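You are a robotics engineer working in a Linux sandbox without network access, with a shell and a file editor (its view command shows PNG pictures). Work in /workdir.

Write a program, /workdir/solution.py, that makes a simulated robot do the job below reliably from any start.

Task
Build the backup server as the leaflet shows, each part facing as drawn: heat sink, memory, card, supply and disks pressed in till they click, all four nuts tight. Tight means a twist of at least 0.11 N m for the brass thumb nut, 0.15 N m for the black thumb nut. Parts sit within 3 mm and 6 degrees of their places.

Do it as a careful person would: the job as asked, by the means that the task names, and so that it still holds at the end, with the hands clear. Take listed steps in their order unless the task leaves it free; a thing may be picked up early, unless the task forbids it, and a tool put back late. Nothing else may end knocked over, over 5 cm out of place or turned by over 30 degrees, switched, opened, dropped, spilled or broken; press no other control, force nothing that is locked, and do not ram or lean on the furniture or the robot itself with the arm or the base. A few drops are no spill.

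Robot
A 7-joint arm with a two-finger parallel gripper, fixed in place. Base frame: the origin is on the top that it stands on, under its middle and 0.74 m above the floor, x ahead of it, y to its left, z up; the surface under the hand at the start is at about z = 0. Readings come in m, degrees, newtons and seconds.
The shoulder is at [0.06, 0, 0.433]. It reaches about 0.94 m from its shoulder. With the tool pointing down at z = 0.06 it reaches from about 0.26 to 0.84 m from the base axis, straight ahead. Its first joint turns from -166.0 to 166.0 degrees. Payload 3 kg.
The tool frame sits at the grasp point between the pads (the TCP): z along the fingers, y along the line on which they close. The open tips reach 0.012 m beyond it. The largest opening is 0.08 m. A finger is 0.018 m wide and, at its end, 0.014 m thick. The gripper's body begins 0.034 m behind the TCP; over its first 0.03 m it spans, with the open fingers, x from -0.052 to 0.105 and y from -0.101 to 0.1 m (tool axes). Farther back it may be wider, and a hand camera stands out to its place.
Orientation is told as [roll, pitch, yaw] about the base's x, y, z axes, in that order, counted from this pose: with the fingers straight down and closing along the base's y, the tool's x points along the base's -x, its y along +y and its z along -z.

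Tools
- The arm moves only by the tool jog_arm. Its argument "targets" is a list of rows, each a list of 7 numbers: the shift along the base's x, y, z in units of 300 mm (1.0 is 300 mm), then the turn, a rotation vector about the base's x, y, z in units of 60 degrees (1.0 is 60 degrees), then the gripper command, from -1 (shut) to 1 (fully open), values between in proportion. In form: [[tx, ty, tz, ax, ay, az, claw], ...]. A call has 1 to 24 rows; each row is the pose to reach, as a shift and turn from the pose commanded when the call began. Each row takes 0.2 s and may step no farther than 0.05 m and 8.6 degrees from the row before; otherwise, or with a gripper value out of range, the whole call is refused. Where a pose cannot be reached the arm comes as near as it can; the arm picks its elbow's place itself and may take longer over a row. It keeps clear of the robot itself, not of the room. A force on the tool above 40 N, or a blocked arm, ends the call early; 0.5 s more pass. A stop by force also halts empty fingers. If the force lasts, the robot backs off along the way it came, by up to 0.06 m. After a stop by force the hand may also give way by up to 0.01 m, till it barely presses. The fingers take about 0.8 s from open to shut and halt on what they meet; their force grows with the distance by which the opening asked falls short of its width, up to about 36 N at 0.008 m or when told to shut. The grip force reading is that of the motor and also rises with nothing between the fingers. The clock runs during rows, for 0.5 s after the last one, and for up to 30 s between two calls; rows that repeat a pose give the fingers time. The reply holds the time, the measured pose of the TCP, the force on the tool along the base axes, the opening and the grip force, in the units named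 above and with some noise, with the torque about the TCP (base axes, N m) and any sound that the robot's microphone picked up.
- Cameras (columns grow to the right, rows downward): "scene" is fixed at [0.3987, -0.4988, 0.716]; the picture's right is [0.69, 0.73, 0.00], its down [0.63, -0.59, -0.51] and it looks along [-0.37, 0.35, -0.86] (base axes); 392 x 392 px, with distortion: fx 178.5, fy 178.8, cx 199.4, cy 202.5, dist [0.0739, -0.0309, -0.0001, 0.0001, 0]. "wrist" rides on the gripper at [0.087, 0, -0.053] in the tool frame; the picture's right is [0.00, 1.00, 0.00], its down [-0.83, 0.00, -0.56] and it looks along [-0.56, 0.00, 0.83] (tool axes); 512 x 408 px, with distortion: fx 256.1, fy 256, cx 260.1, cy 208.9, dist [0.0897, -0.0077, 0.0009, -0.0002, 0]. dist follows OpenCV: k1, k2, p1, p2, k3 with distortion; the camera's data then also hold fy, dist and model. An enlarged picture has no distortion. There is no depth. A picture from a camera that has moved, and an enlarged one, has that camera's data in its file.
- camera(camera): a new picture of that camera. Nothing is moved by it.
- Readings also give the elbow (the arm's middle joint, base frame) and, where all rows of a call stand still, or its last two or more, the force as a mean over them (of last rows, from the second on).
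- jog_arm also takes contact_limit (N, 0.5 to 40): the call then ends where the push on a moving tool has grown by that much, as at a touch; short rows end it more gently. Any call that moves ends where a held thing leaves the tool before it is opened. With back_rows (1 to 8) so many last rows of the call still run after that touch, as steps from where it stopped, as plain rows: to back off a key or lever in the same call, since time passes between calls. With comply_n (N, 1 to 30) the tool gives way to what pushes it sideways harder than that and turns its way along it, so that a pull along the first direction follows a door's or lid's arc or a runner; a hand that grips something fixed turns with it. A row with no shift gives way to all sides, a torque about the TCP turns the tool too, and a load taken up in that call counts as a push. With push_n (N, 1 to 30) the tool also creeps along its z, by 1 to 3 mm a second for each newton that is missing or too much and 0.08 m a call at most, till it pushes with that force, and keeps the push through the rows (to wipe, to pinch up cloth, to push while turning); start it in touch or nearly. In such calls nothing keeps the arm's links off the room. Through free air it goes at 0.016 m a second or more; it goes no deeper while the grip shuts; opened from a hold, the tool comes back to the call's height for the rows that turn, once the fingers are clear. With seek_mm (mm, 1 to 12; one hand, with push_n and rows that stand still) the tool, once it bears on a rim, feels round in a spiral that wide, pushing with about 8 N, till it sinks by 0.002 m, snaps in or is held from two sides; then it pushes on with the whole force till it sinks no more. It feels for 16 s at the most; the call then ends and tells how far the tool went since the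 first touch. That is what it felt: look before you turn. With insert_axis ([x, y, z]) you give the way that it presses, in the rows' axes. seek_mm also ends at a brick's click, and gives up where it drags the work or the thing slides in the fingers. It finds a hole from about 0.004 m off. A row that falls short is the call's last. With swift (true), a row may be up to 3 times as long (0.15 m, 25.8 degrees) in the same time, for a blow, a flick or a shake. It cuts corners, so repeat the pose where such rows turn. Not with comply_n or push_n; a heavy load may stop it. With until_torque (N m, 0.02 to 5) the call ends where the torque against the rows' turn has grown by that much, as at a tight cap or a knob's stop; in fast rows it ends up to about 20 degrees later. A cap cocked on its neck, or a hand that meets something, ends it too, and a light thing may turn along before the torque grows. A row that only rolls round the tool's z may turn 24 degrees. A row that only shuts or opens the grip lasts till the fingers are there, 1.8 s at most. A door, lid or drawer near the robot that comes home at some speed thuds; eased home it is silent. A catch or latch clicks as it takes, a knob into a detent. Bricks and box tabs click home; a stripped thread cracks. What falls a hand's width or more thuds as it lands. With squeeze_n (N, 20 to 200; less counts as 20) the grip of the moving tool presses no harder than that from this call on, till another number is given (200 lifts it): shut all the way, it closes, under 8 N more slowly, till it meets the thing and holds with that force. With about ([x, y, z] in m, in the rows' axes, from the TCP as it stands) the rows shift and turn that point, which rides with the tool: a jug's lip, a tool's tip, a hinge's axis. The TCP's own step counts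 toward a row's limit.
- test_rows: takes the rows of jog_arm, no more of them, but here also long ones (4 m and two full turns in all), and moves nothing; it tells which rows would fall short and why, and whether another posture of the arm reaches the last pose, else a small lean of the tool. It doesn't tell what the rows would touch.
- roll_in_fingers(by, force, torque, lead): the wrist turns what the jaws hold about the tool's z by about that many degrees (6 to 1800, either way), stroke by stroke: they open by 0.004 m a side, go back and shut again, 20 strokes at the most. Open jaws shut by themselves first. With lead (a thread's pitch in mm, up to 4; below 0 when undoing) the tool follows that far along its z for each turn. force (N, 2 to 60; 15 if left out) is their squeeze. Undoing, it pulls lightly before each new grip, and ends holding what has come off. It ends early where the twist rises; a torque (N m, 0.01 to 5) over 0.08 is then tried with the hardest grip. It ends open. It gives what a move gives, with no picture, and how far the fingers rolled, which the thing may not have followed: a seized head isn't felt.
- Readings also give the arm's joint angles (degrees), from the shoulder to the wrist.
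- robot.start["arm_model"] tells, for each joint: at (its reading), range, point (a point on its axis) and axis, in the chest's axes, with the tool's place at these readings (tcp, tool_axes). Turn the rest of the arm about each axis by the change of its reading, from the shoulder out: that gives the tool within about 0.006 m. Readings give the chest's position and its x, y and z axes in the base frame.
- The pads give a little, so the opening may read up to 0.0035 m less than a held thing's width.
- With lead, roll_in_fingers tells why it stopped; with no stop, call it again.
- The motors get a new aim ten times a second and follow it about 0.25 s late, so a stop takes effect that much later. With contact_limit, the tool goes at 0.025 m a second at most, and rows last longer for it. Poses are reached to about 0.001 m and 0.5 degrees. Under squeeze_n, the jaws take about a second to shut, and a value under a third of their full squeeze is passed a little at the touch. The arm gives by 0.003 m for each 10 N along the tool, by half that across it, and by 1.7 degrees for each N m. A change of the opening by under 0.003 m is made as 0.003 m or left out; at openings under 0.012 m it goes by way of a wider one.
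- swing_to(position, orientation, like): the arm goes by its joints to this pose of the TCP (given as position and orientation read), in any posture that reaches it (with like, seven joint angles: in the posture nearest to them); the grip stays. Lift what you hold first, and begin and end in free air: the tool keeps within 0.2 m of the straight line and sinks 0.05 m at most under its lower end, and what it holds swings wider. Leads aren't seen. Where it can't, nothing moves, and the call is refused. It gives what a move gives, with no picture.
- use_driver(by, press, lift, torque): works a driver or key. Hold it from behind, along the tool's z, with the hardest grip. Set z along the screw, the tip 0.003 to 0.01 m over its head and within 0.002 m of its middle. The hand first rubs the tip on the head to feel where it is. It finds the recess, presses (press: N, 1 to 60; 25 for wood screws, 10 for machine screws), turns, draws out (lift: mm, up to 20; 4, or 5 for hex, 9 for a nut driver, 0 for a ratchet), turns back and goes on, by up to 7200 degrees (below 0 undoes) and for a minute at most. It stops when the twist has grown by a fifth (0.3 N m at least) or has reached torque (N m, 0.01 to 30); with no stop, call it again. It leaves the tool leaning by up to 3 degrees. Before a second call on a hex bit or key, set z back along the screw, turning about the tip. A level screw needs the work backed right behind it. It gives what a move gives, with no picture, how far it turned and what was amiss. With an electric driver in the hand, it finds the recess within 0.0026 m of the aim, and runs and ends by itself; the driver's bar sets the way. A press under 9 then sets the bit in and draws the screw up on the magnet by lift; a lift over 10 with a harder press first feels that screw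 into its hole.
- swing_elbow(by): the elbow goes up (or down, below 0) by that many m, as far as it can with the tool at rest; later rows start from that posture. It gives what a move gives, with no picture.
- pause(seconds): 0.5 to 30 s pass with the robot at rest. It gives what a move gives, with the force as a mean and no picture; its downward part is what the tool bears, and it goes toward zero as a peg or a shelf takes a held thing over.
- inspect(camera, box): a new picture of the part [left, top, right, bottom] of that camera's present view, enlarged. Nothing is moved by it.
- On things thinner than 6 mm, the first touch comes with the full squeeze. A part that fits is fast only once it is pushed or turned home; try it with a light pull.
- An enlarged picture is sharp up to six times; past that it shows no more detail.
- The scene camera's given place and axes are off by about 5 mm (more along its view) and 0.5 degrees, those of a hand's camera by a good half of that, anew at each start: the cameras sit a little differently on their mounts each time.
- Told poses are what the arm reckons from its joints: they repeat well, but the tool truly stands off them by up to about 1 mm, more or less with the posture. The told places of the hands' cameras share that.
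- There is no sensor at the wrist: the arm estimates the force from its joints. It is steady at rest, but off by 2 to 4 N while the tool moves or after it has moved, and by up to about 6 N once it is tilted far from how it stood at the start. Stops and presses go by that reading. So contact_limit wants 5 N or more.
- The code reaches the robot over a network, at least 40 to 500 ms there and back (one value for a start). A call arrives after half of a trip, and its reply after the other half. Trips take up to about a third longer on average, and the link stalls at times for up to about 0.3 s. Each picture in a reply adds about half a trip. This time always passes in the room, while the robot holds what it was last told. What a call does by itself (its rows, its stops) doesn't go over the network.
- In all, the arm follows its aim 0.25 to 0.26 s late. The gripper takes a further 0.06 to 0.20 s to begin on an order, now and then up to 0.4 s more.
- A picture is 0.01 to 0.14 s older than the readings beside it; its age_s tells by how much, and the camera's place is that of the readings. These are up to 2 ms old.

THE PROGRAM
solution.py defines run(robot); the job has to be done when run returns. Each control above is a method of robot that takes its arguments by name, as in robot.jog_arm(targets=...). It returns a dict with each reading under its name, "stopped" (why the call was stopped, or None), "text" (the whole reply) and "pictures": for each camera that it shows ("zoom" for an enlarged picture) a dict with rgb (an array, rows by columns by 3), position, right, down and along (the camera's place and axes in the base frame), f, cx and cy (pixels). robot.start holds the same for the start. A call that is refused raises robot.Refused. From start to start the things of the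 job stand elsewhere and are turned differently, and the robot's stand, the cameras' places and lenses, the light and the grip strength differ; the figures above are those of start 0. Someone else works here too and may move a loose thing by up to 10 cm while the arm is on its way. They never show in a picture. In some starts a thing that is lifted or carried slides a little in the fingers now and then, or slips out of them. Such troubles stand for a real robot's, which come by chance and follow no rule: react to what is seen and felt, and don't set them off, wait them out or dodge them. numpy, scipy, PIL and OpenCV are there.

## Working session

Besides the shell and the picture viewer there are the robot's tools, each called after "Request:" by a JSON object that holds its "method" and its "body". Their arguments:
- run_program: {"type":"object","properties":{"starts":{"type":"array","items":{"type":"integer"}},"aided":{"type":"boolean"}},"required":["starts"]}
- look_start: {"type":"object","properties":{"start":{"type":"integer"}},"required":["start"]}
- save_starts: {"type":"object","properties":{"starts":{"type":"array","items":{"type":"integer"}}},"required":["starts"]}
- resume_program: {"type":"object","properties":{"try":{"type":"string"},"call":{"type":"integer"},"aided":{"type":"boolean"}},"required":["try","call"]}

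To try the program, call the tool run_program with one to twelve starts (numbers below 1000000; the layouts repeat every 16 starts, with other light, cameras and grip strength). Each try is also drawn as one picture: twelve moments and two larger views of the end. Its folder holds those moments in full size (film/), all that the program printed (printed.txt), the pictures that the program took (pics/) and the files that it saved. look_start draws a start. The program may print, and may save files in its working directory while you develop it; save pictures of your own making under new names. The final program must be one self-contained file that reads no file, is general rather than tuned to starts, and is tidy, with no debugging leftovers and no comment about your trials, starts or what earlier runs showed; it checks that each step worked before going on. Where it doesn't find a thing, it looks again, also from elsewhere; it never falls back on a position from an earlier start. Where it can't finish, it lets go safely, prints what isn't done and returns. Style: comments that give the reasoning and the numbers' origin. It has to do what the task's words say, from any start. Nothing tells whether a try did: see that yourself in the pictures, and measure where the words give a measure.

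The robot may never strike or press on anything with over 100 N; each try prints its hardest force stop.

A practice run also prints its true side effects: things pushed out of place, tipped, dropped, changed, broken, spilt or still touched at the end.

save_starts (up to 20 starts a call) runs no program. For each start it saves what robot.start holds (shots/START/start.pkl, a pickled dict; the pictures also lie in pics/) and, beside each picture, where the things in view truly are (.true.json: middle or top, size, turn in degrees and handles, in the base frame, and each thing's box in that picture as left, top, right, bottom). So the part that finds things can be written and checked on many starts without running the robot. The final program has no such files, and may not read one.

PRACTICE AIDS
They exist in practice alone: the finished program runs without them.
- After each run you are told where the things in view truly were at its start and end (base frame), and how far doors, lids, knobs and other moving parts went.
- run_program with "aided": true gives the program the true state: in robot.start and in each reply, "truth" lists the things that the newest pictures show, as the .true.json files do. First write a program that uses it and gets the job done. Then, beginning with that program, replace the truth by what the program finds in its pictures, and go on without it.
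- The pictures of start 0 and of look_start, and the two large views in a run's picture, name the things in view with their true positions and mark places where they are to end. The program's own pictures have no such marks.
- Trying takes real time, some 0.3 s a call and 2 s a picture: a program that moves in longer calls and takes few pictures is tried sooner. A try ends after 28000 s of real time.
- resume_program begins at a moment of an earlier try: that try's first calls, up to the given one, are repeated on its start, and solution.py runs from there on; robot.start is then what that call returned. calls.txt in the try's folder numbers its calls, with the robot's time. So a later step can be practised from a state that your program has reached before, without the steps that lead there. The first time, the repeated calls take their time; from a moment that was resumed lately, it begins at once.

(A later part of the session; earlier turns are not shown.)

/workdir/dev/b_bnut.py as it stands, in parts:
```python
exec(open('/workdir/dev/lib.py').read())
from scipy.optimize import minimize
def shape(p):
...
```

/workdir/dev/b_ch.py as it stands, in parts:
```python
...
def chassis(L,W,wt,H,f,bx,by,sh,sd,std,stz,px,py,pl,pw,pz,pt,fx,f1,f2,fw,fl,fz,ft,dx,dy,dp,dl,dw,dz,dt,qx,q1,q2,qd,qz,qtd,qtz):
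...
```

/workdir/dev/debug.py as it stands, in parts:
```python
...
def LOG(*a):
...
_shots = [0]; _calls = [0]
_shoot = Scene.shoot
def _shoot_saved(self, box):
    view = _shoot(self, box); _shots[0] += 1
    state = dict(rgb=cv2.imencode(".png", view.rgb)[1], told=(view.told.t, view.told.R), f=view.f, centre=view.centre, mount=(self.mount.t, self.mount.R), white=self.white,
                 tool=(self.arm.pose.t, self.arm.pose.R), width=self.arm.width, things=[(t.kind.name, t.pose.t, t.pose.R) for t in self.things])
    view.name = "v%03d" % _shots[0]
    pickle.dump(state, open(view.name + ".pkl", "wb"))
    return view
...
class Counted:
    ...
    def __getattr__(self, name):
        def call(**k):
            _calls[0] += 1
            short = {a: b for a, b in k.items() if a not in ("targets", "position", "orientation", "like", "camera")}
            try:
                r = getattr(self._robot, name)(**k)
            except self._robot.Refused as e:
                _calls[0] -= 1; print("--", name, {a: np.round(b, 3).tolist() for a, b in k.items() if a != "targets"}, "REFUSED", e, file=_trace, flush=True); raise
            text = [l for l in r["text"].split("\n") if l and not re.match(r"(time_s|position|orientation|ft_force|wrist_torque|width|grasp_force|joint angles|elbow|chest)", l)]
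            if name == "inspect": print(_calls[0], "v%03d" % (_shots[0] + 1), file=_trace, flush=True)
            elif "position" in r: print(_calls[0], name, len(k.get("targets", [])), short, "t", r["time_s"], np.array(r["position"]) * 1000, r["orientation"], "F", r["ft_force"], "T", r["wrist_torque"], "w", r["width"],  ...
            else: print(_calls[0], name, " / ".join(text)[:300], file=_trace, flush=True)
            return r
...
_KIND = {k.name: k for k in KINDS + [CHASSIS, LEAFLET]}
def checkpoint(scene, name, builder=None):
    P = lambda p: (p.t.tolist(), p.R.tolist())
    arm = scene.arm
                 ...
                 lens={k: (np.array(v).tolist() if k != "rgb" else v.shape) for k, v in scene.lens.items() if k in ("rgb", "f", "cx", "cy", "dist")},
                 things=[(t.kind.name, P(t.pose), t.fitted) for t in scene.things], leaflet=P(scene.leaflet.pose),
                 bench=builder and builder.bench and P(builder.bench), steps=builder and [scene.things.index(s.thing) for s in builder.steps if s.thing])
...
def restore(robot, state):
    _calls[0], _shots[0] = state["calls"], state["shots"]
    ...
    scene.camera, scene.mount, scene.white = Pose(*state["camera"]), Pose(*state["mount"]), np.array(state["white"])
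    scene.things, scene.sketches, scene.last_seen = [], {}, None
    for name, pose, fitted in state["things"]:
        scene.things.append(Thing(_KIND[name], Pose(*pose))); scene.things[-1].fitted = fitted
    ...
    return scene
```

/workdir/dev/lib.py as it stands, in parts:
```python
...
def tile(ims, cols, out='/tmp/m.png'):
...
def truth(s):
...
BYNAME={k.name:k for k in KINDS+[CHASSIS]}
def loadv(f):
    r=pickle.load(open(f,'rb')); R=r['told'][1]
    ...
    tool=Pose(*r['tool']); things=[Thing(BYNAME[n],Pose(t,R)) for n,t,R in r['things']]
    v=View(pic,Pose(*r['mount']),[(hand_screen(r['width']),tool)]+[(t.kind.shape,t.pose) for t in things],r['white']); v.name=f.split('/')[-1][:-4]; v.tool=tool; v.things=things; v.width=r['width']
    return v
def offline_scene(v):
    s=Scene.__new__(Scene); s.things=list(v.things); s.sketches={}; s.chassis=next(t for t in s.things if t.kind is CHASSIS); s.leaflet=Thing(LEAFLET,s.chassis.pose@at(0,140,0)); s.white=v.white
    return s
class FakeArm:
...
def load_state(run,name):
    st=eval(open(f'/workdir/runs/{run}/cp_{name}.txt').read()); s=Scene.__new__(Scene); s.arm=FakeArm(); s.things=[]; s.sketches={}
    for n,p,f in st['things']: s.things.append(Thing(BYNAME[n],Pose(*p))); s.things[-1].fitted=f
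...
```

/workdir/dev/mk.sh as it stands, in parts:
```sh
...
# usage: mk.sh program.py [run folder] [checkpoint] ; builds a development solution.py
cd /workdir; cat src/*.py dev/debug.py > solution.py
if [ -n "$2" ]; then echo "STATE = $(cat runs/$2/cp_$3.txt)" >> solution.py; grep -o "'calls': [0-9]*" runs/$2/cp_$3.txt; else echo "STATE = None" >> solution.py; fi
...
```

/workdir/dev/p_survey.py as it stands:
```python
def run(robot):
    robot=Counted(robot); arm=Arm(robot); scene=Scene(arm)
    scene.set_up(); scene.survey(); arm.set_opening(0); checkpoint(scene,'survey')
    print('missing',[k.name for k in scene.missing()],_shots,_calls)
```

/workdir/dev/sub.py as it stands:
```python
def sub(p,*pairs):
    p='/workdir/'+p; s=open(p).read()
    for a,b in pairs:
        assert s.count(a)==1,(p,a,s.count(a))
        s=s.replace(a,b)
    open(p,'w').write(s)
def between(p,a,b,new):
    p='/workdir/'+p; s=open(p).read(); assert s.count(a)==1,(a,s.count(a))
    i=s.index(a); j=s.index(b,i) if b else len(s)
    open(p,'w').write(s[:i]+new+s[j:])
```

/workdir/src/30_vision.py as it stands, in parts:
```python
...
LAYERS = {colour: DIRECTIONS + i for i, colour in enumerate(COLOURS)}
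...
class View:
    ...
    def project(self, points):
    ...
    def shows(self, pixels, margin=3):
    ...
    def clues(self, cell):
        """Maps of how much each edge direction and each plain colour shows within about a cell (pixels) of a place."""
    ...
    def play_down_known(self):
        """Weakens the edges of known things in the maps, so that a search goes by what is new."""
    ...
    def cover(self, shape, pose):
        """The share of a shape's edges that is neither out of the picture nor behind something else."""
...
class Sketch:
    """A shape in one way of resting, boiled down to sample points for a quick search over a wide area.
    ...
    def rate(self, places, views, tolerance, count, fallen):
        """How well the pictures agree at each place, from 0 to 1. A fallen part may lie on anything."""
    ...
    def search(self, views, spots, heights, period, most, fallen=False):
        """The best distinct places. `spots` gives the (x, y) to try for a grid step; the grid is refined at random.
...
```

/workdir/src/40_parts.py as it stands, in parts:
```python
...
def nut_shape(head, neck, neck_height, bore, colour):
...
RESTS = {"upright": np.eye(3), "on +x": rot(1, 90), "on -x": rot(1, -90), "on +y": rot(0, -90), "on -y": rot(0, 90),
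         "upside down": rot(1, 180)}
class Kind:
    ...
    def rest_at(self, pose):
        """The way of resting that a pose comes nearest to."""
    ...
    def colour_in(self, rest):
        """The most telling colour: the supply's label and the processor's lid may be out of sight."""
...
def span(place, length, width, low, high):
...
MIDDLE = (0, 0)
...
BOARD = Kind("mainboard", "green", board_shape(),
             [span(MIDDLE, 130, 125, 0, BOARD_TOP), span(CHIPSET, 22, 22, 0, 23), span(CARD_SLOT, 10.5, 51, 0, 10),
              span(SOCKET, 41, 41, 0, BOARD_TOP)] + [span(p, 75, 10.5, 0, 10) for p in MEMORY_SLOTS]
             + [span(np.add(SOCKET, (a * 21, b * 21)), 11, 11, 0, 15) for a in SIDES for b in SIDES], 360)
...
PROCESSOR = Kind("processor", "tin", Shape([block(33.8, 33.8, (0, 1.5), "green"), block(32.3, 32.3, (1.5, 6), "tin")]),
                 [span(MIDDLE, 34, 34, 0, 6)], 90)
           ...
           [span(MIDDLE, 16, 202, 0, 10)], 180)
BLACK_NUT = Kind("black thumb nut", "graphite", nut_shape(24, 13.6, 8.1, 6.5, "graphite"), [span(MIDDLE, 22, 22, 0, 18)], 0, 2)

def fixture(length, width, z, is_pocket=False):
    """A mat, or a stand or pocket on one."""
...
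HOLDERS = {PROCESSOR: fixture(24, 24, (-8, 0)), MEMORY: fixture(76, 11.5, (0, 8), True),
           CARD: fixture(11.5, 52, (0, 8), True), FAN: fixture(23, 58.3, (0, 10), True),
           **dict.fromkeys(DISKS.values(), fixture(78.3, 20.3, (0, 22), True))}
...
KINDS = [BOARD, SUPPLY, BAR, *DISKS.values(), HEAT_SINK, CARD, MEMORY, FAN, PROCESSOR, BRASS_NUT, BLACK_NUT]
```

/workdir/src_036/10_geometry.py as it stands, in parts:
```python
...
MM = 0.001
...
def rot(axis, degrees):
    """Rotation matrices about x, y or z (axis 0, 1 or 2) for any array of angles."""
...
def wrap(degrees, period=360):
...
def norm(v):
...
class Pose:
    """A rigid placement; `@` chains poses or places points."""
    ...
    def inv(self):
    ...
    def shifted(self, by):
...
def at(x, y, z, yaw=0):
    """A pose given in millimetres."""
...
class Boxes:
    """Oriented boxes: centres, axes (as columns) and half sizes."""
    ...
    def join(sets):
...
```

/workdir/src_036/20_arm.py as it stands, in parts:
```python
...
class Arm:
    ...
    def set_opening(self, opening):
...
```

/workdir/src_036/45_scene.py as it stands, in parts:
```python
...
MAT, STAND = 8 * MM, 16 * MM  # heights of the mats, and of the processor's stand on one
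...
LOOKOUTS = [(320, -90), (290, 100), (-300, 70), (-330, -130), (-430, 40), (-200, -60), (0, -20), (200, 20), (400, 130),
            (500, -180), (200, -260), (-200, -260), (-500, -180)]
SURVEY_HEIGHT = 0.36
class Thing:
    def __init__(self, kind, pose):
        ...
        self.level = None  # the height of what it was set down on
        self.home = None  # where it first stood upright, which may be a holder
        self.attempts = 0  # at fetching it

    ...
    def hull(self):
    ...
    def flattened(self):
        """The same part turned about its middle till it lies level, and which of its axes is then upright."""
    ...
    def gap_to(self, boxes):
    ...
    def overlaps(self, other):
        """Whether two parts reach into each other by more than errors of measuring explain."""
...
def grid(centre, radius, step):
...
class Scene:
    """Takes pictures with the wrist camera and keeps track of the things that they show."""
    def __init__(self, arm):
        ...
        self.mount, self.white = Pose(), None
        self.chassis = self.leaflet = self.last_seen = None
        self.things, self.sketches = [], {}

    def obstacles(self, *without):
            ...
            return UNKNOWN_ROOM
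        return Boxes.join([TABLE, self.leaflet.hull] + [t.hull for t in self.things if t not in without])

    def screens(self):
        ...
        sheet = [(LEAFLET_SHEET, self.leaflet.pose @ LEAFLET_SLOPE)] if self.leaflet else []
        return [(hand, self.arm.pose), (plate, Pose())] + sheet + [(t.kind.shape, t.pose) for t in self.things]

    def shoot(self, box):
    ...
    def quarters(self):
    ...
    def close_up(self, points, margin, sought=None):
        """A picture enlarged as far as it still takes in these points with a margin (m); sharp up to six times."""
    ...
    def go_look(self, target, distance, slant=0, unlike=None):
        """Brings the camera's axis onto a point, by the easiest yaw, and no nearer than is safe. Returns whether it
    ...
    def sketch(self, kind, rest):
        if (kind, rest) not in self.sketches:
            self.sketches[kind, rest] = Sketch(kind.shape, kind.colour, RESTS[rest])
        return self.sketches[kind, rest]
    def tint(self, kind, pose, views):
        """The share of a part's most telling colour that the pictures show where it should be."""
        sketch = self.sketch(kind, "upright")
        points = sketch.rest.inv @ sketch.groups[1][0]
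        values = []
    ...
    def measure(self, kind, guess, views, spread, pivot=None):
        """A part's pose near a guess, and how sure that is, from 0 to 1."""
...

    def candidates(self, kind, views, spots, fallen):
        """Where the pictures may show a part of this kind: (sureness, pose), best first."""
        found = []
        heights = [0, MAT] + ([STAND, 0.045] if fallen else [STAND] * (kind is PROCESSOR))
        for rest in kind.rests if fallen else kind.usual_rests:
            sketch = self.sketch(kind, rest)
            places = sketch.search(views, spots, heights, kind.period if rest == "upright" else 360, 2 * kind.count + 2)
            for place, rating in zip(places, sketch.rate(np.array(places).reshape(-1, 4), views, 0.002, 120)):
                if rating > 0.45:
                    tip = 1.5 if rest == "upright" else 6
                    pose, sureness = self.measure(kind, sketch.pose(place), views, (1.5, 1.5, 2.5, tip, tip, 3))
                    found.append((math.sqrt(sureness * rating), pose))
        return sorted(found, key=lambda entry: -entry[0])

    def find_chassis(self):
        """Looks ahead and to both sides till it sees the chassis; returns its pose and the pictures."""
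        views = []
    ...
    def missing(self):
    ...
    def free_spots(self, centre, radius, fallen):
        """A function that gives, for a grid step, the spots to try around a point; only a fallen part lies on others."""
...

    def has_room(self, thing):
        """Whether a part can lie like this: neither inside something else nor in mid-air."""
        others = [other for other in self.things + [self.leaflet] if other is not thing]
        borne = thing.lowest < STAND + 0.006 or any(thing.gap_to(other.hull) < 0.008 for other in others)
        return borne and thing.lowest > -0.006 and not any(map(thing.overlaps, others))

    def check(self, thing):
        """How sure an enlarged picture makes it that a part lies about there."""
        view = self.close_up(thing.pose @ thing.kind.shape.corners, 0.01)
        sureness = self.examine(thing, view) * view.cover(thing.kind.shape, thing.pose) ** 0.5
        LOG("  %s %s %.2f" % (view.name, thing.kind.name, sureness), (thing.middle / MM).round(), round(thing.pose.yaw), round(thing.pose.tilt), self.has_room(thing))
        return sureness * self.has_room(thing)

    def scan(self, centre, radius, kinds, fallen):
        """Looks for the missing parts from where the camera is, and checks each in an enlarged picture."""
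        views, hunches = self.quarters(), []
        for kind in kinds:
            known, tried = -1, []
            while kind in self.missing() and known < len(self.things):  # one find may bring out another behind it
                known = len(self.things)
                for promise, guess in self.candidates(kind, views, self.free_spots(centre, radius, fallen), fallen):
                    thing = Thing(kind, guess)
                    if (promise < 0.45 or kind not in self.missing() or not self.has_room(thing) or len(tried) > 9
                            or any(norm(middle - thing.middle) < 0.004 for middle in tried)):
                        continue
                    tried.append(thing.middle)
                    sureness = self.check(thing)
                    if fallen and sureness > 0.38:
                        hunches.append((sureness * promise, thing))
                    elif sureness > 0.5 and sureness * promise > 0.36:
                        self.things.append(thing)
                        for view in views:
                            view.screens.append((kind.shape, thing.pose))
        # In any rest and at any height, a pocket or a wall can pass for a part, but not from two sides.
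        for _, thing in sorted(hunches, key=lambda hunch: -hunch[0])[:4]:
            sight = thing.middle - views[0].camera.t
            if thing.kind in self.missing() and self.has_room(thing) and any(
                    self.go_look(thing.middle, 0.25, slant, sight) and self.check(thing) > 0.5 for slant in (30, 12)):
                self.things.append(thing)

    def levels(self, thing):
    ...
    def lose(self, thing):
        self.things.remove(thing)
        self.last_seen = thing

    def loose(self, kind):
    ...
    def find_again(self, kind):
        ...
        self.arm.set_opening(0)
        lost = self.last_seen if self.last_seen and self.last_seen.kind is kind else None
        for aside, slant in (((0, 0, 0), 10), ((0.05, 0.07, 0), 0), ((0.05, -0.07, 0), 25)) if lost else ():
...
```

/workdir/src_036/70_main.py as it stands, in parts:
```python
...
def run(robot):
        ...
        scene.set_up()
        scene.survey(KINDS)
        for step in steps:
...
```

```bash
cd /workdir && export OPENBLAS_NUM_THREADS=1 && cat > /tmp/e2.py <<'E'
exec(open('/workdir/dev/sub.py').read())
sub('src/40_parts.py',('nut_shape(24, 13.6, 8.1, 6.5, "graphite"), [span(MIDDLE, 22, 22, 0, 18)]','nut_shape(24, 14, 8.1, 6.6, "graphite"), [span(MIDDLE, 22, 22, 8, 18), span(MIDDLE, 14, 14, 0, 8)]'))
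sub('src/45_scene.py',
('''        self.home = None  # where it first stood upright, which may be a holder
''','''        self.views = []  # close pictures from several sides, kept while it lies as it fell
'''),
('''        self.things, self.sketches = [], {}
''','''        self.things, self.fixtures, self.sketches = [], [], {}
        self.mat_spots = []  # where the pictures showed the mats' colour
'''),
('''[t.hull for t in self.things if t not in without])''','''[t.hull for t in self.things + self.fixtures if t not in without])'''),
('''+ sheet + [(t.kind.shape, t.pose) for t in self.things]''','''+ sheet + [(t.kind.shape, t.pose) for t in self.things + self.fixtures]'''),
('''Sketch(kind.shape, kind.colour, RESTS[rest])''','''Sketch(kind.shape, kind.colour_in(rest), RESTS[rest])'''),
('''        sketch = self.sketch(kind, "upright")
        points = sketch.rest.inv''','''        sketch = self.sketch(kind, kind.rest_at(pose))
        points = sketch.rest.inv'''),
)
between('src/45_scene.py','    def candidates(','    def find_chassis','''    def candidates(self, kind, views, spots, fallen):
        """Where the pictures may show a part of this kind: (sureness, pose), best first."""
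        found = []
        heights = np.arange(0, 0.07, 0.02) if fallen else [0, MAT] + [STAND] * (kind is PROCESSOR)
        for rest in kind.rests if fallen else kind.usual_rests:
            sketch = self.sketch(kind, rest)
            period = 360 if "on" in rest.split() else kind.period
            places = np.reshape(sketch.search(views, spots, heights, period, 2 * kind.count + 2, fallen), (-1, 6))
            for place, rating in zip(places, sketch.rate(places, views, 0.002, 120, fallen)):
                if rating > 0.45:
                    tip = 1.5 if rest == "upright" and not fallen else 6
                    pose, sureness = self.measure(kind, sketch.pose(place), views, (1.5, 1.5, 2.5, tip, tip, 3))
                    found.append((math.sqrt(sureness * rating), pose))
        return sorted(found, key=lambda entry: -entry[0])

''')
between('src/45_scene.py','    def has_room(',None,'''    def has_room(self, thing):
        """Whether a part can lie like this: neither inside something else nor in mid-air."""
        others = [other for other in self.things + [self.leaflet] if other is not thing]
        borne = thing.lowest < STAND + 0.006 or any(thing.gap_to(other.hull) < 0.008 for other in others + self.fixtures)
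        return borne and thing.lowest > -0.006 and not any(map(thing.overlaps, others))

    def levels(self, thing):
        """The heights at which a loose part may rest: table, mat or stand, or the top of something below it."""
        if thing.level is not None:
            return [thing.level]
        others = Boxes.join([other.hull for other in self.things + self.fixtures if other is not thing])
        offsets = np.einsum("kji,kj->ki", others.axes, (thing.middle - others.centres) * [1, 1, 0])
        tops = others.centres[:, 2] + (abs(others.axes[:, 2]) * others.halves).sum(1)
        below = (abs(offsets) < others.halves + 0.003).all(1) & (abs(tops - thing.lowest) < 0.012)
        return np.unique(np.round([0, MAT] + [STAND] * (thing.kind is PROCESSOR) + list(tops[below]), 4))

    def examine(self, thing, views):
        """Corrects a loose part's pose from close pictures; returns how sure that is."""
        kind, found, levels = thing.kind, [], self.levels(thing)
        for guess in [thing.pose] + [thing.pose @ at(0, 0, 0, 180)] * (kind.period == 360):
            for spread, doubt in (((4, 4, 5, 12, 12, 6), 0.14), ((2.5, 2.5, 3, 2, 2, 3), 0.1)):
                free, sureness = self.measure(kind, guess, views, spread)
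                found.append((sureness - doubt / len(views) ** 2, sureness, free))
            # One picture tells distance and slant poorly. If the part may well lie flat at a known level, it does.
            for start, level in itertools.product((guess, free), levels):
                flat, upright = Thing(kind, start).flattened()
                sight = flat.middle - views[-1].camera.t
                spread = np.r_[np.where(upright, 0.2, 2), np.where(upright, 2.5, 0.05)]
                pose, sureness = self.measure(kind, flat.pose.shifted(sight * (level - flat.lowest) / sight[2]), views, spread)
                found.append((sureness, sureness, pose))
        _, sureness, pose = max(found, key=lambda entry: entry[0])
        LOG("  examine", [view.name for view in views], kind.name, [round(float(f[1]), 2) for f in found], pose.t / MM, round(pose.yaw), round(pose.tilt, 1))
        if kind.period == 0:  # a round part's spin is free: on its side its y is taken to be level, else it is kept
            on_side = abs(pose.R[2, 2]) < 0.85
            pose = pose @ at(0, 0, 0, math.degrees(math.atan2(pose.R[2, 1], pose.R[2, 0])) if on_side
                             else -(thing.pose.inv @ pose).yaw)
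        if sureness > 0.45:
            thing.pose = pose
        return sureness

    def refresh(self, thing):
        """Measures a loose part anew from close by; returns whether it is still about there."""
        view = self.close_up(thing.pose @ thing.kind.shape.corners, 0.012, thing)
        if thing.views and self.examine(thing, thing.views + [view]) > 0.45:
            if self.measure(thing.kind, thing.pose, [view], [0.3] * 6)[1] > 0.45:  # the older pictures still hold
                return True
        return self.examine(thing, [view]) > 0.45

    def look_again(self, thing):
        """Looks at a loose part from farther off, in case glare or a poor angle hid it."""
        return any(self.go_look(thing.middle, 0.25, slant) and self.refresh(thing) for slant in (35, 5))

    def lose(self, thing):
        self.things.remove(thing)
        self.last_seen = thing

    def loose(self, kind):
        return [thing for thing in self.things if thing.kind is kind and not thing.fitted]

    def lookouts(self):
        return [self.chassis.pose @ (np.array([x, y, 0]) * MM) for x, y in LOOKOUTS]

    def scan(self, centre):
        """Looks for the missing parts from where the camera is, and checks each in an enlarged picture."""
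        views = self.quarters()
        self.note_mats(views, centre)
        for kind in KINDS:
            known, tried = -1, []
            while kind in self.missing() and known < len(self.things):  # one find may bring out another behind it
                known = len(self.things)
                for promise, guess in self.candidates(kind, views, self.free_spots(centre, 0.25, False), False):
                    thing = Thing(kind, guess)
                    if (promise < 0.45 or kind not in self.missing() or not self.has_room(thing) or len(tried) > 9
                            or any(norm(middle - thing.middle) < 0.004 for middle in tried)):
                        continue
                    tried.append(thing.middle)
                    view = self.close_up(thing.pose @ kind.shape.corners, 0.01)
                    sureness = max(self.examine(option, [view]) for option in [thing]) * view.cover(kind.shape, thing.pose) ** 0.5
                    LOG("  %s %s %.2f" % (view.name, thing.kind.name, sureness), (thing.middle / MM).round(), round(thing.pose.yaw), round(thing.pose.tilt), self.has_room(thing))
                    if sureness > 0.5 and sureness * promise > 0.36 and self.has_room(thing):
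                        self.things.append(thing)
                        for view in views:
                            view.screens.append((kind.shape, thing.pose))

    def note_mats(self, views, centre):
        spots = np.pad(grid(centre, 0.3, 0.003), ((0, 0), (0, 1)), constant_values=MAT)
        for view in views:
            pixels = view.project(spots)
            u, v = pixels[view.shows(pixels)].astype(int).T
            self.mat_spots.append(spots[view.shows(pixels)][view.clues(1)[0][v, u, LAYERS["mat"]] > 200])

    def add_fixtures(self):
        """Takes in the two mats, as the largest patches of their colour, and the holders of the parts on them."""
        cell, floor_plan = 0.004, np.zeros((500, 500), np.uint8)
        floor_plan[tuple((np.concatenate(self.mat_spots)[:, 1::-1] / cell + 250).astype(int).clip(0, 499).T)] = 1
        floor_plan = cv2.morphologyEx(floor_plan, cv2.MORPH_OPEN, np.ones((4, 4), np.uint8))
        floor_plan = cv2.morphologyEx(floor_plan, cv2.MORPH_CLOSE, np.ones((3, 3), np.uint8))
        patches = cv2.findContours(floor_plan, cv2.RETR_EXTERNAL, cv2.CHAIN_APPROX_SIMPLE)[0]
        for patch in sorted(patches, key=cv2.contourArea)[-2:]:
            middle, size, yaw = map(np.array, cv2.minAreaRect(patch))
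            pose = Pose([*(middle - 249.5) * cell, 0], rot(2, yaw))
            self.fixtures.append(Thing(fixture(*size * cell / MM, (0, MAT / MM)), pose))
        for thing in self.things:
            if thing.kind in HOLDERS and thing.pose.tilt < 5:
                holder = Thing(HOLDERS[thing.kind], thing.flattened()[0].pose)
                if abs(holder.lowest - MAT) < 0.003:
                    self.fixtures.append(holder)

    def survey(self):
        """Looks over the table, from more and more places, till no part is missing."""
        for target in self.lookouts():
            if self.missing() and self.go_look(target, SURVEY_HEIGHT):
                self.scan(target)
        self.add_fixtures()

    def look_from_two_sides(self, target, distance, shoot):
        """Pictures from two directions, which together tell how high things lie."""
        views = []
        for slant in (12, 25, 35, 5):
            sight = target - views[0].camera.t if views else None
            if self.go_look(target, distance, slant, sight):
                views += [view.play_down_known() for view in shoot()]
                if sight is not None:
                    break
        return views

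    def search_around(self, kind, centre, radius):
        """Looks for a part that may lie any way up, tilted or on top of others."""
        views, tried = self.look_from_two_sides(centre, 0.33, self.quarters), []
        for promise, guess in self.candidates(kind, views, self.free_spots(centre, radius, True), True):
            hunch = Thing(kind, guess)
            if (promise < 0.45 or len(tried) == 3 or not self.has_room(hunch)
                    or any(norm(middle - hunch.middle) < 0.012 for middle in tried)):
                continue
            tried.append(hunch.middle)
            LOG(" hunch", views[0].name, kind.name, promise, (hunch.middle / MM).round(), round(guess.yaw), round(guess.tilt))
            closer = self.look_from_two_sides(hunch.middle, 0.22, lambda: [self.close_up(guess @ kind.shape.corners, 0.018)])
            for sureness, pose in self.candidates(kind, closer, lambda step: grid(hunch.middle, 0.018, step), True)[:3]:
                thing = Thing(kind, pose)
                LOG("  closer", closer[0].name, len(closer), sureness, (thing.middle / MM).round(), round(pose.yaw), round(pose.tilt), self.has_room(thing))
                if sureness > 0.55 and self.examine(thing, closer) > 0.5 and self.has_room(thing):
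                    thing.views = closer
                    self.things.append(thing)
                    return

    def find_again(self, kind):
        """Looks for a missing part round where it was last seen, and then all over the table."""
        self.arm.set_opening(0)
        near = [self.last_seen.middle * [1, 1, 0]] * (self.last_seen is not None and self.last_seen.kind is kind)
        farther = sorted(self.lookouts(), key=lambda target: sum(norm(target - spot) for spot in near))
        for target in near + farther:
            if kind in self.missing():
                self.search_around(kind, target, 0.2)
''')
E
python3 /tmp/e2.py; sed -i 's/sureness = max(self.examine(option, \[view\]) for option in \[thing\]) \* view.cover/sureness = self.examine(thing, [view]) * view.cover/' src/45_scene.py
sed -i 's/self.last_seen and self.last_seen.kind is kind else None/XX/' src/45_scene.py
python3 - <<'E'
exec(open('/workdir/dev/sub.py').read())
sub('src/45_scene.py',('''        near = [self.last_seen.middle * [1, 1, 0]] * (self.last_seen is not None and self.last_seen.kind is kind)
''','''        near = [thing.middle * [1, 1, 0] for thing in self.lost if thing.kind is kind][-1:]
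'''),('''        self.last_seen = thing
''','''        self.lost.append(thing)
'''),('self.chassis = self.leaflet = self.last_seen = None','self.chassis = self.leaflet = None'),
('self.things, self.fixtures, self.sketches = [], [], {}','self.things, self.fixtures, self.lost, self.sketches = [], [], [], {}'))
sub('src/70_main.py',('scene.survey(KINDS)','scene.survey()'))
sub('dev/lib.py',("s.things=list(v.things); s.sketches={};","s.things=list(v.things); s.sketches={}; s.fixtures=list(v.fixtures); s.mat_spots=[]; s.lost=[];"),
("v.things=things;","v.things=things; v.truth=r.get('truth'); v.fixtures=[unpack_fixture(x) for x in r.get('fixtures',[])]; v.screens+=[(t.kind.shape,t.pose) for t in v.fixtures];"),
("def loadv(f):","def unpack_fixture(x):\n    k,t,R=x\n    return Thing(HOLDERS[BYNAME[k]] if isinstance(k,str) else fixture(*k,(0,8)),Pose(t,R))\ndef loadv(f):"),
("s.arm=FakeArm(); s.things=[];","s.arm=FakeArm(); s.things=[]; s.lost=[]; s.fixtures=[unpack_fixture(x) for x in st.get('fixtures',[])];"))
sub('dev/debug.py',("things=[(t.kind.name, t.pose.t, t.pose.R) for t in self.things])","things=[(t.kind.name, t.pose.t, t.pose.R) for t in self.things], fixtures=_fixtures(self), truth=_truth[0])"),
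("_shoot = Scene.shoot\n","_shoot = Scene.shoot; _truth = [None]\ndef _fixtures(scene):\n    return [(next((k.name for k in HOLDERS if HOLDERS[k] is t.kind), None) or (2000 * t.kind.hull.halves[0, :2]).tolist(), t.pose.t.tolist(), t.pose.R.tolist()) for t in scene.fixtures]\n"),
("""            if name == "inspect": print(""","""            if name == "inspect": _truth[0] = r.get("truth"); print("""),
("leaflet=P(scene.leaflet.pose),","leaflet=P(scene.leaflet.pose), fixtures=_fixtures(scene),"),
("    scene.things, scene.sketches, scene.last_seen = [], {}, None\n","    scene.things, scene.sketches, scene.lost = [], {}, []\n    scene.fixtures = [Thing(HOLDERS[_KIND[k]] if isinstance(k, str) else fixture(*k, (0, 8)), Pose(t, R)) for k, t, R in state.get('fixtures', [])]\n"))
E
cat > dev/t_survey.py <<'E'
exec(open('/workdir/dev/lib.py').read())
# regression: are the parts that the survey ended with among the candidates of its quarter views? also draws the mats
ims=[]
for run in sys.argv[1:]:
    final=load_state(run,'s'); st=eval(open(f'/workdir/runs/{run}/cp_s.txt').read()); groups=[]; n=1
    V=[loadv(f'/workdir/runs/{run}/v{i:03d}.pkl') for i in range(1,st['shots']+1)]
    i=0
    while i<len(V):
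        if 480<V[i].f<560 and i+3<len(V) and all(abs(V[i+k].f-V[i].f)<1 and norm(V[i+k].camera.t-V[i].camera.t)<1e-3 for k in range(4)): groups.append(V[i:i+4]); i+=4
        else: i+=1
    best={id(t):0 for t in final.things[1:]}; t0=time.time(); spots=[]; false=[]
    for g in groups:
        s=offline_scene(g[0]); s.sketches=final.sketches; s.leaflet=final.leaflet
        c=g[0].camera; centre=c.t-c.R[:,2]*c.t[2]/c.R[2,2]
        s.note_mats(g,centre); spots+=s.mat_spots
        for kind in s.missing():
            for p,pose in s.candidates(kind,g,s.free_spots(centre,0.25,False),False):
                th=Thing(kind,pose); m=[t for t in final.things if t.kind is kind and norm(t.middle-th.middle)<0.007 and abs(t.pose.tilt-pose.tilt)<30]
                if m: best[id(m[0])]=max(best[id(m[0])],p)
                elif p>0.45 and s.has_room(th) and not any(th.overlaps(t) for t in final.things if KINDS.index(t.kind if t.kind in KINDS else BOARD)<KINDS.index(kind)): false.append((kind.name[:5],round(p,2)))
    print(run,len(groups),round(time.time()-t0),' '.join('%s%.2f'%(t.kind.name[:3],best[id(t)]) for t in final.things[1:]),'FALSE',len(false),sorted(false,key=lambda x:-x[1])[:4],flush=True)
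    final.mat_spots=spots; final.add_fixtures()
    im=np.full((400,400,3),255,np.uint8); px=lambda p:(np.array([200-p[...,1]/0.0035,300-p[...,0]/0.0035]).T).astype(int)
    q=px(np.concatenate(spots)).clip(0,399); im[q[:,1],q[:,0]]=(255,200,150)
    for t in final.things+final.fixtures:
        cv2.polylines(im,[px(t.pose@t.kind.shape.corners[[0,2,6,4]])],True,(0,0,255) if t in final.fixtures else (0,0,0))
    ims.append(im); print('   mats',[((2000*t.kind.hull.halves[0,:2]).round().tolist(),((final.chassis.pose.inv@t.pose).t[:2]/MM).round().tolist(),round(wrap((final.chassis.pose.inv@t.pose).yaw,90))) for t in final.fixtures[:2]],len(final.fixtures))
tile(ims,4,'/tmp/m%s.png'%sys.argv[1][-1])
E
(python3 dev/t_survey.py 036_start0 036_start1 036_start2 036_start4 > /tmp/a.txt 2>&1 &) ; timeout 560 python3 dev/t_survey.py 036_start7 036_start8 036_start9 036_start13; cat /tmp/a.txt
```

```text
036_start7 0 0 pow0.00 ora0.00 ora0.00 blu0.00 blu0.00 blu0.00 blu0.00 fan0.00 fan0.00 bla0.00 bla0.00 cla0.00 mai0.00 hea0.00 car0.00 mem0.00 mem0.00 pro0.00 bra0.00 bra0.00 FALSE 0 []
036_start0 0 0 pow0.00 ora0.00 ora0.00 blu0.00 blu0.00 blu0.00 blu0.00 fan0.00 fan0.00 bla0.00 bla0.00 cla0.00 mai0.00 hea0.00 car0.00 mem0.00 mem0.00 pro0.00 bra0.00 bra0.00 FALSE 0 []
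Traceback (most recent call last):
  File "/workdir/dev/t_survey.py", line 22, in <module>
    final.mat_spots=spots; final.add_fixtures()
                           ~~~~~~~~~~~~~~~~~~^^
  File "/workdir/src/45_scene.py", line 317, in add_fixtures
    floor_plan[tuple((np.concatenate(self.mat_spots)[:, 1::-1] / cell + 250).astype(int).clip(0, 499).T)] = 1
                      ~~~~~~~~~~~~~~^^^^^^^^^^^^^^^^
ValueError: need at least one array to concatenateTraceback (most recent call last):
  File "/workdir/dev/t_survey.py", line 22, in <module>
    final.mat_spots=spots; final.add_fixtures()
                           ~~~~~~~~~~~~~~~~~~^^
  File "/workdir/src/45_scene.py", line 317, in add_fixtures
    floor_plan[tuple((np.concatenate(self.mat_spots)[:, 1::-1] / cell + 250).astype(int).clip(0, 499).T)] = 1
                      ~~~~~~~~~~~~~~^^^^^^^^^^^^^^^^
ValueError: need at least one array to concatenate
```

```bash
cd /workdir && export OPENBLAS_NUM_THREADS=1 && python3 - <<'E'
exec(open('/workdir/dev/lib.py').read())
print([round(loadv(f'runs/036_start0/v{i:03d}.pkl').f) for i in range(1,14)])
E
```

```text
[270, 270, 270, 270, 270, 540, 540, 539, 539, 936, 1064, 914, 1008]
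```

```bash
cd /workdir && export OPENBLAS_NUM_THREADS=1 && sed -i 's/480<V\[i\].f<560/480<V[i].f<600/; s/abs(V\[i+k\].f-V\[i\].f)<1 /abs(V[i+k].f-V[i].f)<6 /' dev/t_survey.py && (python3 dev/t_survey.py 036_start0 036_start1 036_start2 036_start4 > /tmp/a.txt 2>&1 &) ; timeout 560 python3 dev/t_survey.py 036_start7 036_start8 036_start9 036_start13; sleep 5; cat /tmp/a.txt
```

```text
036_start7 5 11 pow0.81 ora0.82 ora0.77 blu0.73 blu0.79 blu0.79 blu0.80 fan0.83 fan0.83 bla0.85 bla0.84 cla0.92 mai0.76 hea0.78 car0.74 mem0.68 mem0.56 pro0.75 bra0.81 bra0.82 FALSE 54 [('black', 0.74), ('proce', 0.74), ('black', 0.73), ('clamp', 0.7)]
   mats [([256.0, 292.0], [-321.0, -33.0], 1), ([256.0, 312.0], [319.0, -23.0], 1)] 14
036_start8 8 14 pow0.74 cla0.78 ora0.76 blu0.76 blu0.73 blu0.72 fan0.91 fan0.78 bla0.85 bla0.83 ora0.73 mai0.74 hea0.76 car0.75 mem0.00 mem0.00 pro0.69 bra0.73 bra0.51 blu0.79 FALSE 48 [('heat ', 0.79), ('fan', 0.74), ('proce', 0.74), ('memor', 0.73)]
   mats [([266.0, 320.0], [324.0, -29.0], 0), ([260.0, 300.0], [-315.0, -29.0], 0)] 13
036_start9 4 10 pow0.70 cla0.69 ora0.78 ora0.75 blu0.81 blu0.70 blu0.75 blu0.70 fan0.88 fan0.82 bla0.82 bla0.85 mai0.74 hea0.72 car0.72 mem0.00 mem0.58 pro0.68 bra0.85 bra0.71 FALSE 39 [('proce', 0.76), ('memor', 0.72), ('heat ', 0.71), ('black', 0.64)]
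   mats [([256.0, 296.0], [-336.0, -5.0], -2), ([256.0, 320.0], [300.0, -24.0], -2)] 14
036_start13 13 20 pow0.67 cla0.68 ora0.79 ora0.74 blu0.82 blu0.71 blu0.76 fan0.83 fan0.77 bla0.86 blu0.62 mai0.71 hea0.78 car0.75 mem0.73 mem0.53 pro0.72 bra0.72 bra0.62 FALSE 85 [('black', 0.81), ('black', 0.8), ('black', 0.8), ('black', 0.8)]
   mats [([320.0, 256.0], [303.0, -37.0], -3), ([262.0, 300.0], [-342.0, -9.0], -5)] 14
036_start0 3 10 pow0.76 ora0.79 ora0.75 blu0.80 blu0.76 blu0.73 blu0.79 fan0.87 fan0.83 bla0.87 bla0.74 cla0.93 mai0.79 hea0.68 car0.77 mem0.00 mem0.00 pro0.74 bra0.83 bra0.83 FALSE 50 [('heat ', 0.79), ('proce', 0.79), ('blue ', 0.78), ('memor', 0.78)]
   mats [([256.0, 296.0], [-329.0, -15.0], 0), ([256.0, 316.0], [307.0, -16.0], 0)] 14
036_start1 5 11 pow0.66 ora0.78 ora0.75 blu0.79 blu0.80 blu0.73 blu0.72 fan0.86 fan0.80 bla0.85 bla0.86 cla0.91 mai0.75 hea0.74 car0.77 mem0.72 mem0.72 pro0.72 bra0.82 bra0.74 FALSE 43 [('heat ', 0.77), ('proce', 0.74), ('clamp', 0.71), ('clamp', 0.69)]
   mats [([256.0, 316.0], [318.0, -37.0], -3), ([256.0, 296.0], [-321.0, -8.0], -3)] 14
036_start2 5 11 pow0.71 ora0.80 ora0.74 blu0.71 blu0.80 blu0.72 blu0.00 fan0.81 fan0.76 bla0.75 bla0.75 cla0.88 mai0.72 hea0.00 car0.74 mem0.76 pro0.00 bra0.80 bra0.65 mem0.60 FALSE 51 [('heat ', 0.82), ('clamp', 0.77), ('memor', 0.76), ('clamp', 0.75)]
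   mats [([256.0, 312.0], [308.0, -8.0], 3), ([256.0, 300.0], [-332.0, -36.0], 3)] 14
036_start4 4 10 pow0.65 ora0.77 ora0.75 blu0.79 blu0.78 blu0.72 blu0.72 fan0.82 fan0.72 bla0.83 bla0.70 cla0.93 mai0.75 car0.75 mem0.00 mem0.00 pro0.73 bra0.85 hea0.77 bra0.87 FALSE 39 [('proce', 0.75), ('clamp', 0.71), ('clamp', 0.71), ('memor', 0.71)]
   mats [([256.0, 320.0], [315.0, -27.0], 0), ([256.0, 296.0], [-325.0, -27.0], 0)] 14
```

```bash
cd /workdir && export OPENBLAS_NUM_THREADS=1 && python3 - <<'E'
exec(open('/workdir/dev/sub.py').read())
sub('dev/t_survey.py',("                if m: best[id(m[0])]=max(best[id(m[0])],p)\n","                if m:\n                    best[id(m[0])]=max(best[id(m[0])],p)\n                    if p>0.5 and m[0] not in s.things: s.things.append(m[0]); [v.screens.append((kind.shape,m[0].pose)) for v in g]\n"),
("for kind in s.missing():","for kind in [k for k in s.missing() for _ in range(2)]:\n            if kind not in s.missing(): continue"))
E
(python3 dev/t_survey.py 036_start0 036_start1 036_start2 036_start4 > /tmp/a.txt 2>&1 &) ; timeout 560 python3 dev/t_survey.py 036_start7 036_start8 036_start9 036_start13 | grep -v mats; sleep 5; grep -v mats /tmp/a.txt
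```

```text
036_start7 5 13 pow0.81 ora0.82 ora0.77 blu0.82 blu0.79 blu0.81 blu0.79 fan0.83 fan0.82 bla0.86 bla0.85 cla0.92 mai0.76 hea0.78 car0.74 mem0.69 mem0.57 pro0.74 bra0.82 bra0.82 FALSE 16 [('black', 0.8), ('proce', 0.74), ('black', 0.72), ('black', 0.69)]
036_start8 8 19 pow0.74 cla0.78 ora0.76 blu0.77 blu0.72 blu0.40 fan0.91 fan0.78 bla0.85 bla0.84 ora0.73 mai0.74 hea0.00 car0.75 mem0.00 mem0.66 pro0.69 bra0.73 bra0.51 blu0.79 FALSE 30 [('heat ', 0.79), ('heat ', 0.79), ('memor', 0.74), ('blue ', 0.72)]
036_start9 4 12 pow0.70 cla0.70 ora0.79 ora0.77 blu0.81 blu0.78 blu0.76 blu0.70 fan0.88 fan0.82 bla0.84 bla0.85 mai0.74 hea0.72 car0.69 mem0.00 mem0.00 pro0.66 bra0.85 bra0.71 FALSE 13 [('proce', 0.76), ('black', 0.75), ('memor', 0.71), ('memor', 0.71)]
036_start13 13 34 pow0.67 cla0.69 ora0.77 ora0.75 blu0.82 blu0.78 blu0.75 fan0.83 fan0.77 bla0.86 blu0.62 mai0.71 hea0.78 car0.75 mem0.72 mem0.53 pro0.00 bra0.71 bra0.62 FALSE 136 [('black', 0.84), ('black', 0.84), ('black', 0.82), ('black', 0.81)]
036_start0 3 11 pow0.76 ora0.79 ora0.75 blu0.81 blu0.80 blu0.80 blu0.80 fan0.87 fan0.84 bla0.88 bla0.77 cla0.93 mai0.79 hea0.68 car0.77 mem0.00 mem0.76 pro0.77 bra0.83 bra0.83 FALSE 11 [('heat ', 0.79), ('memor', 0.79), ('proce', 0.79), ('memor', 0.78)]
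036_start1 5 14 pow0.66 ora0.78 ora0.75 blu0.80 blu0.80 blu0.79 blu0.73 fan0.84 fan0.80 bla0.86 bla0.86 cla0.91 mai0.75 hea0.74 car0.77 mem0.69 mem0.71 pro0.59 bra0.81 bra0.74 FALSE 15 [('fan', 0.8), ('heat ', 0.77), ('proce', 0.75), ('black', 0.72)]
036_start2 5 15 pow0.71 ora0.80 ora0.74 blu0.80 blu0.79 blu0.73 blu0.00 fan0.81 fan0.76 bla0.74 bla0.74 cla0.88 mai0.72 hea0.79 car0.74 mem0.76 pro0.00 bra0.80 bra0.65 mem0.60 FALSE 34 [('clamp', 0.77), ('clamp', 0.77), ('memor', 0.76), ('proce', 0.74)]
036_start4 4 14 pow0.65 ora0.77 ora0.75 blu0.80 blu0.78 blu0.79 blu0.72 fan0.82 fan0.72 bla0.83 bla0.69 cla0.93 mai0.75 car0.75 mem0.00 mem0.00 pro0.72 bra0.82 hea0.77 bra0.87 FALSE 17 [('proce', 0.75), ('memor', 0.71), ('memor', 0.71), ('memor', 0.68)]
```

```bash
cd /workdir && export OPENBLAS_NUM_THREADS=1 && python3 - <<'E'
exec(open('/workdir/dev/sub.py').read())
sub('dev/t_survey.py',("                if m:\n","                for t in final.things:\n                    if t.kind is kind and p>0.45: near[id(t)]=min(near.get(id(t),(9,)),(norm(t.middle-th.middle),((th.middle-t.middle)/MM).round().tolist(),round(p,2),g[0].name))\n                if m:\n"),
("t0=time.time();","t0=time.time(); near={};"),
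("    final.mat_spots=spots;","    print('   missed',[(t.kind.name[:4],near.get(id(t),(0,))[1:]) for t in final.things[1:] if best[id(t)]<0.5])\n    final.mat_spots=spots;"))
E
(python3 dev/t_survey.py 036_start0 036_start2 036_start4 > /tmp/a.txt 2>&1 &) ; timeout 560 python3 dev/t_survey.py 036_start8 036_start9 036_start13 | grep missed; grep missed /tmp/a.txt
```

```text
   missed [('blue', ([3.0, -3.0, -6.0], 0.71, 'v006')), ('heat', ([7.0, -2.0, 0.0], 0.54, 'v029')), ('memo', ([2.0, 3.0, 8.0], 0.72, 'v029'))]
   missed [('memo', ([3.0, 1.0, -8.0], 0.71, 'v026')), ('memo', ([-2.0, 1.0, -9.0], 0.58, 'v026'))]
   missed [('proc', ([7.0, -2.0, 3.0], 0.6, 'v034'))]
   missed [('memo', ([-1.0, -1.0, -7.0], 0.79, 'v032'))]
   missed [('blue', ([4.0, 2.0, -10.0], 0.48, 'v006')), ('proc', ([-5.0, 4.0, -8.0], 0.74, 'v035'))]
   missed [('memo', ([-0.0, -1.0, -7.0], 0.71, 'v030')), ('memo', ([0.0, -4.0, -8.0], 0.68, 'v030'))]
```

```bash
cd /workdir && export OPENBLAS_NUM_THREADS=1 && python3 - <<'E'
exec(open('/workdir/dev/lib.py').read())
for s in (1,2,5):
    print([(t['name'][:5],t['centre'],t.get('tilt'),t.get('size')) for t in truth(s) if 'brass' in t['name']])
print(truth(1)[3])
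E
grep -h "examine.*brass" runs/036_start1/log.txt | sed -n 3,8p | cut -c1-150
```

```text
[('brass', [0.111, 0.333, 0.009], 90, [0.018, 0.017, 0.022])]
[('brass', [0.104, 0.244, 0.009], 90, [0.018, 0.017, 0.022]), ('brass', [0.205, 0.23, 0.019], 0, [0.018, 0.017, 0.022])]
[('brass', [0.113, 0.349, 0.009], 90, [0.018, 0.017, 0.022]), ('brass', [0.111, 0.242, 0.009], 90, [0.018, 0.017, 0.022])]
{'name': 'cooling fan', 'centre': [0.275, -0.31, 0.033], 'size': [0.015, 0.05, 0.05], 'yaw': -90.0, 'tilt': 0, 'foot_top_z': [0.008, 0.058], 'box': [246, 254, 266, 278]}
  examine v021 brass thumb nut [0.22, 0.22, 0.2, 0.2, 0.2, 0.19] [ 229.63 -467.78    0.01] 0 0.00
  examine v022 brass thumb nut [0.27, 0.22, 0.16, 0.15, 0.19, 0.21] [ 234.63 -457.84    7.98] 1 0.00
  examine v041 brass thumb nut [0.81, 0.82, 0.54, 0.77, 0.55, 0.79] [205.31 231.14   8.18] 0 0.00
  examine v046 brass thumb nut [0.31, 0.32, 0.26, 0.24, 0.26, 0.25] [110.17 322.64   8.74] -77 90.00
  examine v047 brass thumb nut [0.52, 0.51, 0.63, 0.49, 0.63, 0.5] [121.16 337.84   8.76] -159 90.00
  examine v052 brass thumb nut [0.77, 0.76, 0.76, 0.5, 0.76, 0.5] [120.29 338.37   8.77] -157 90.00
```

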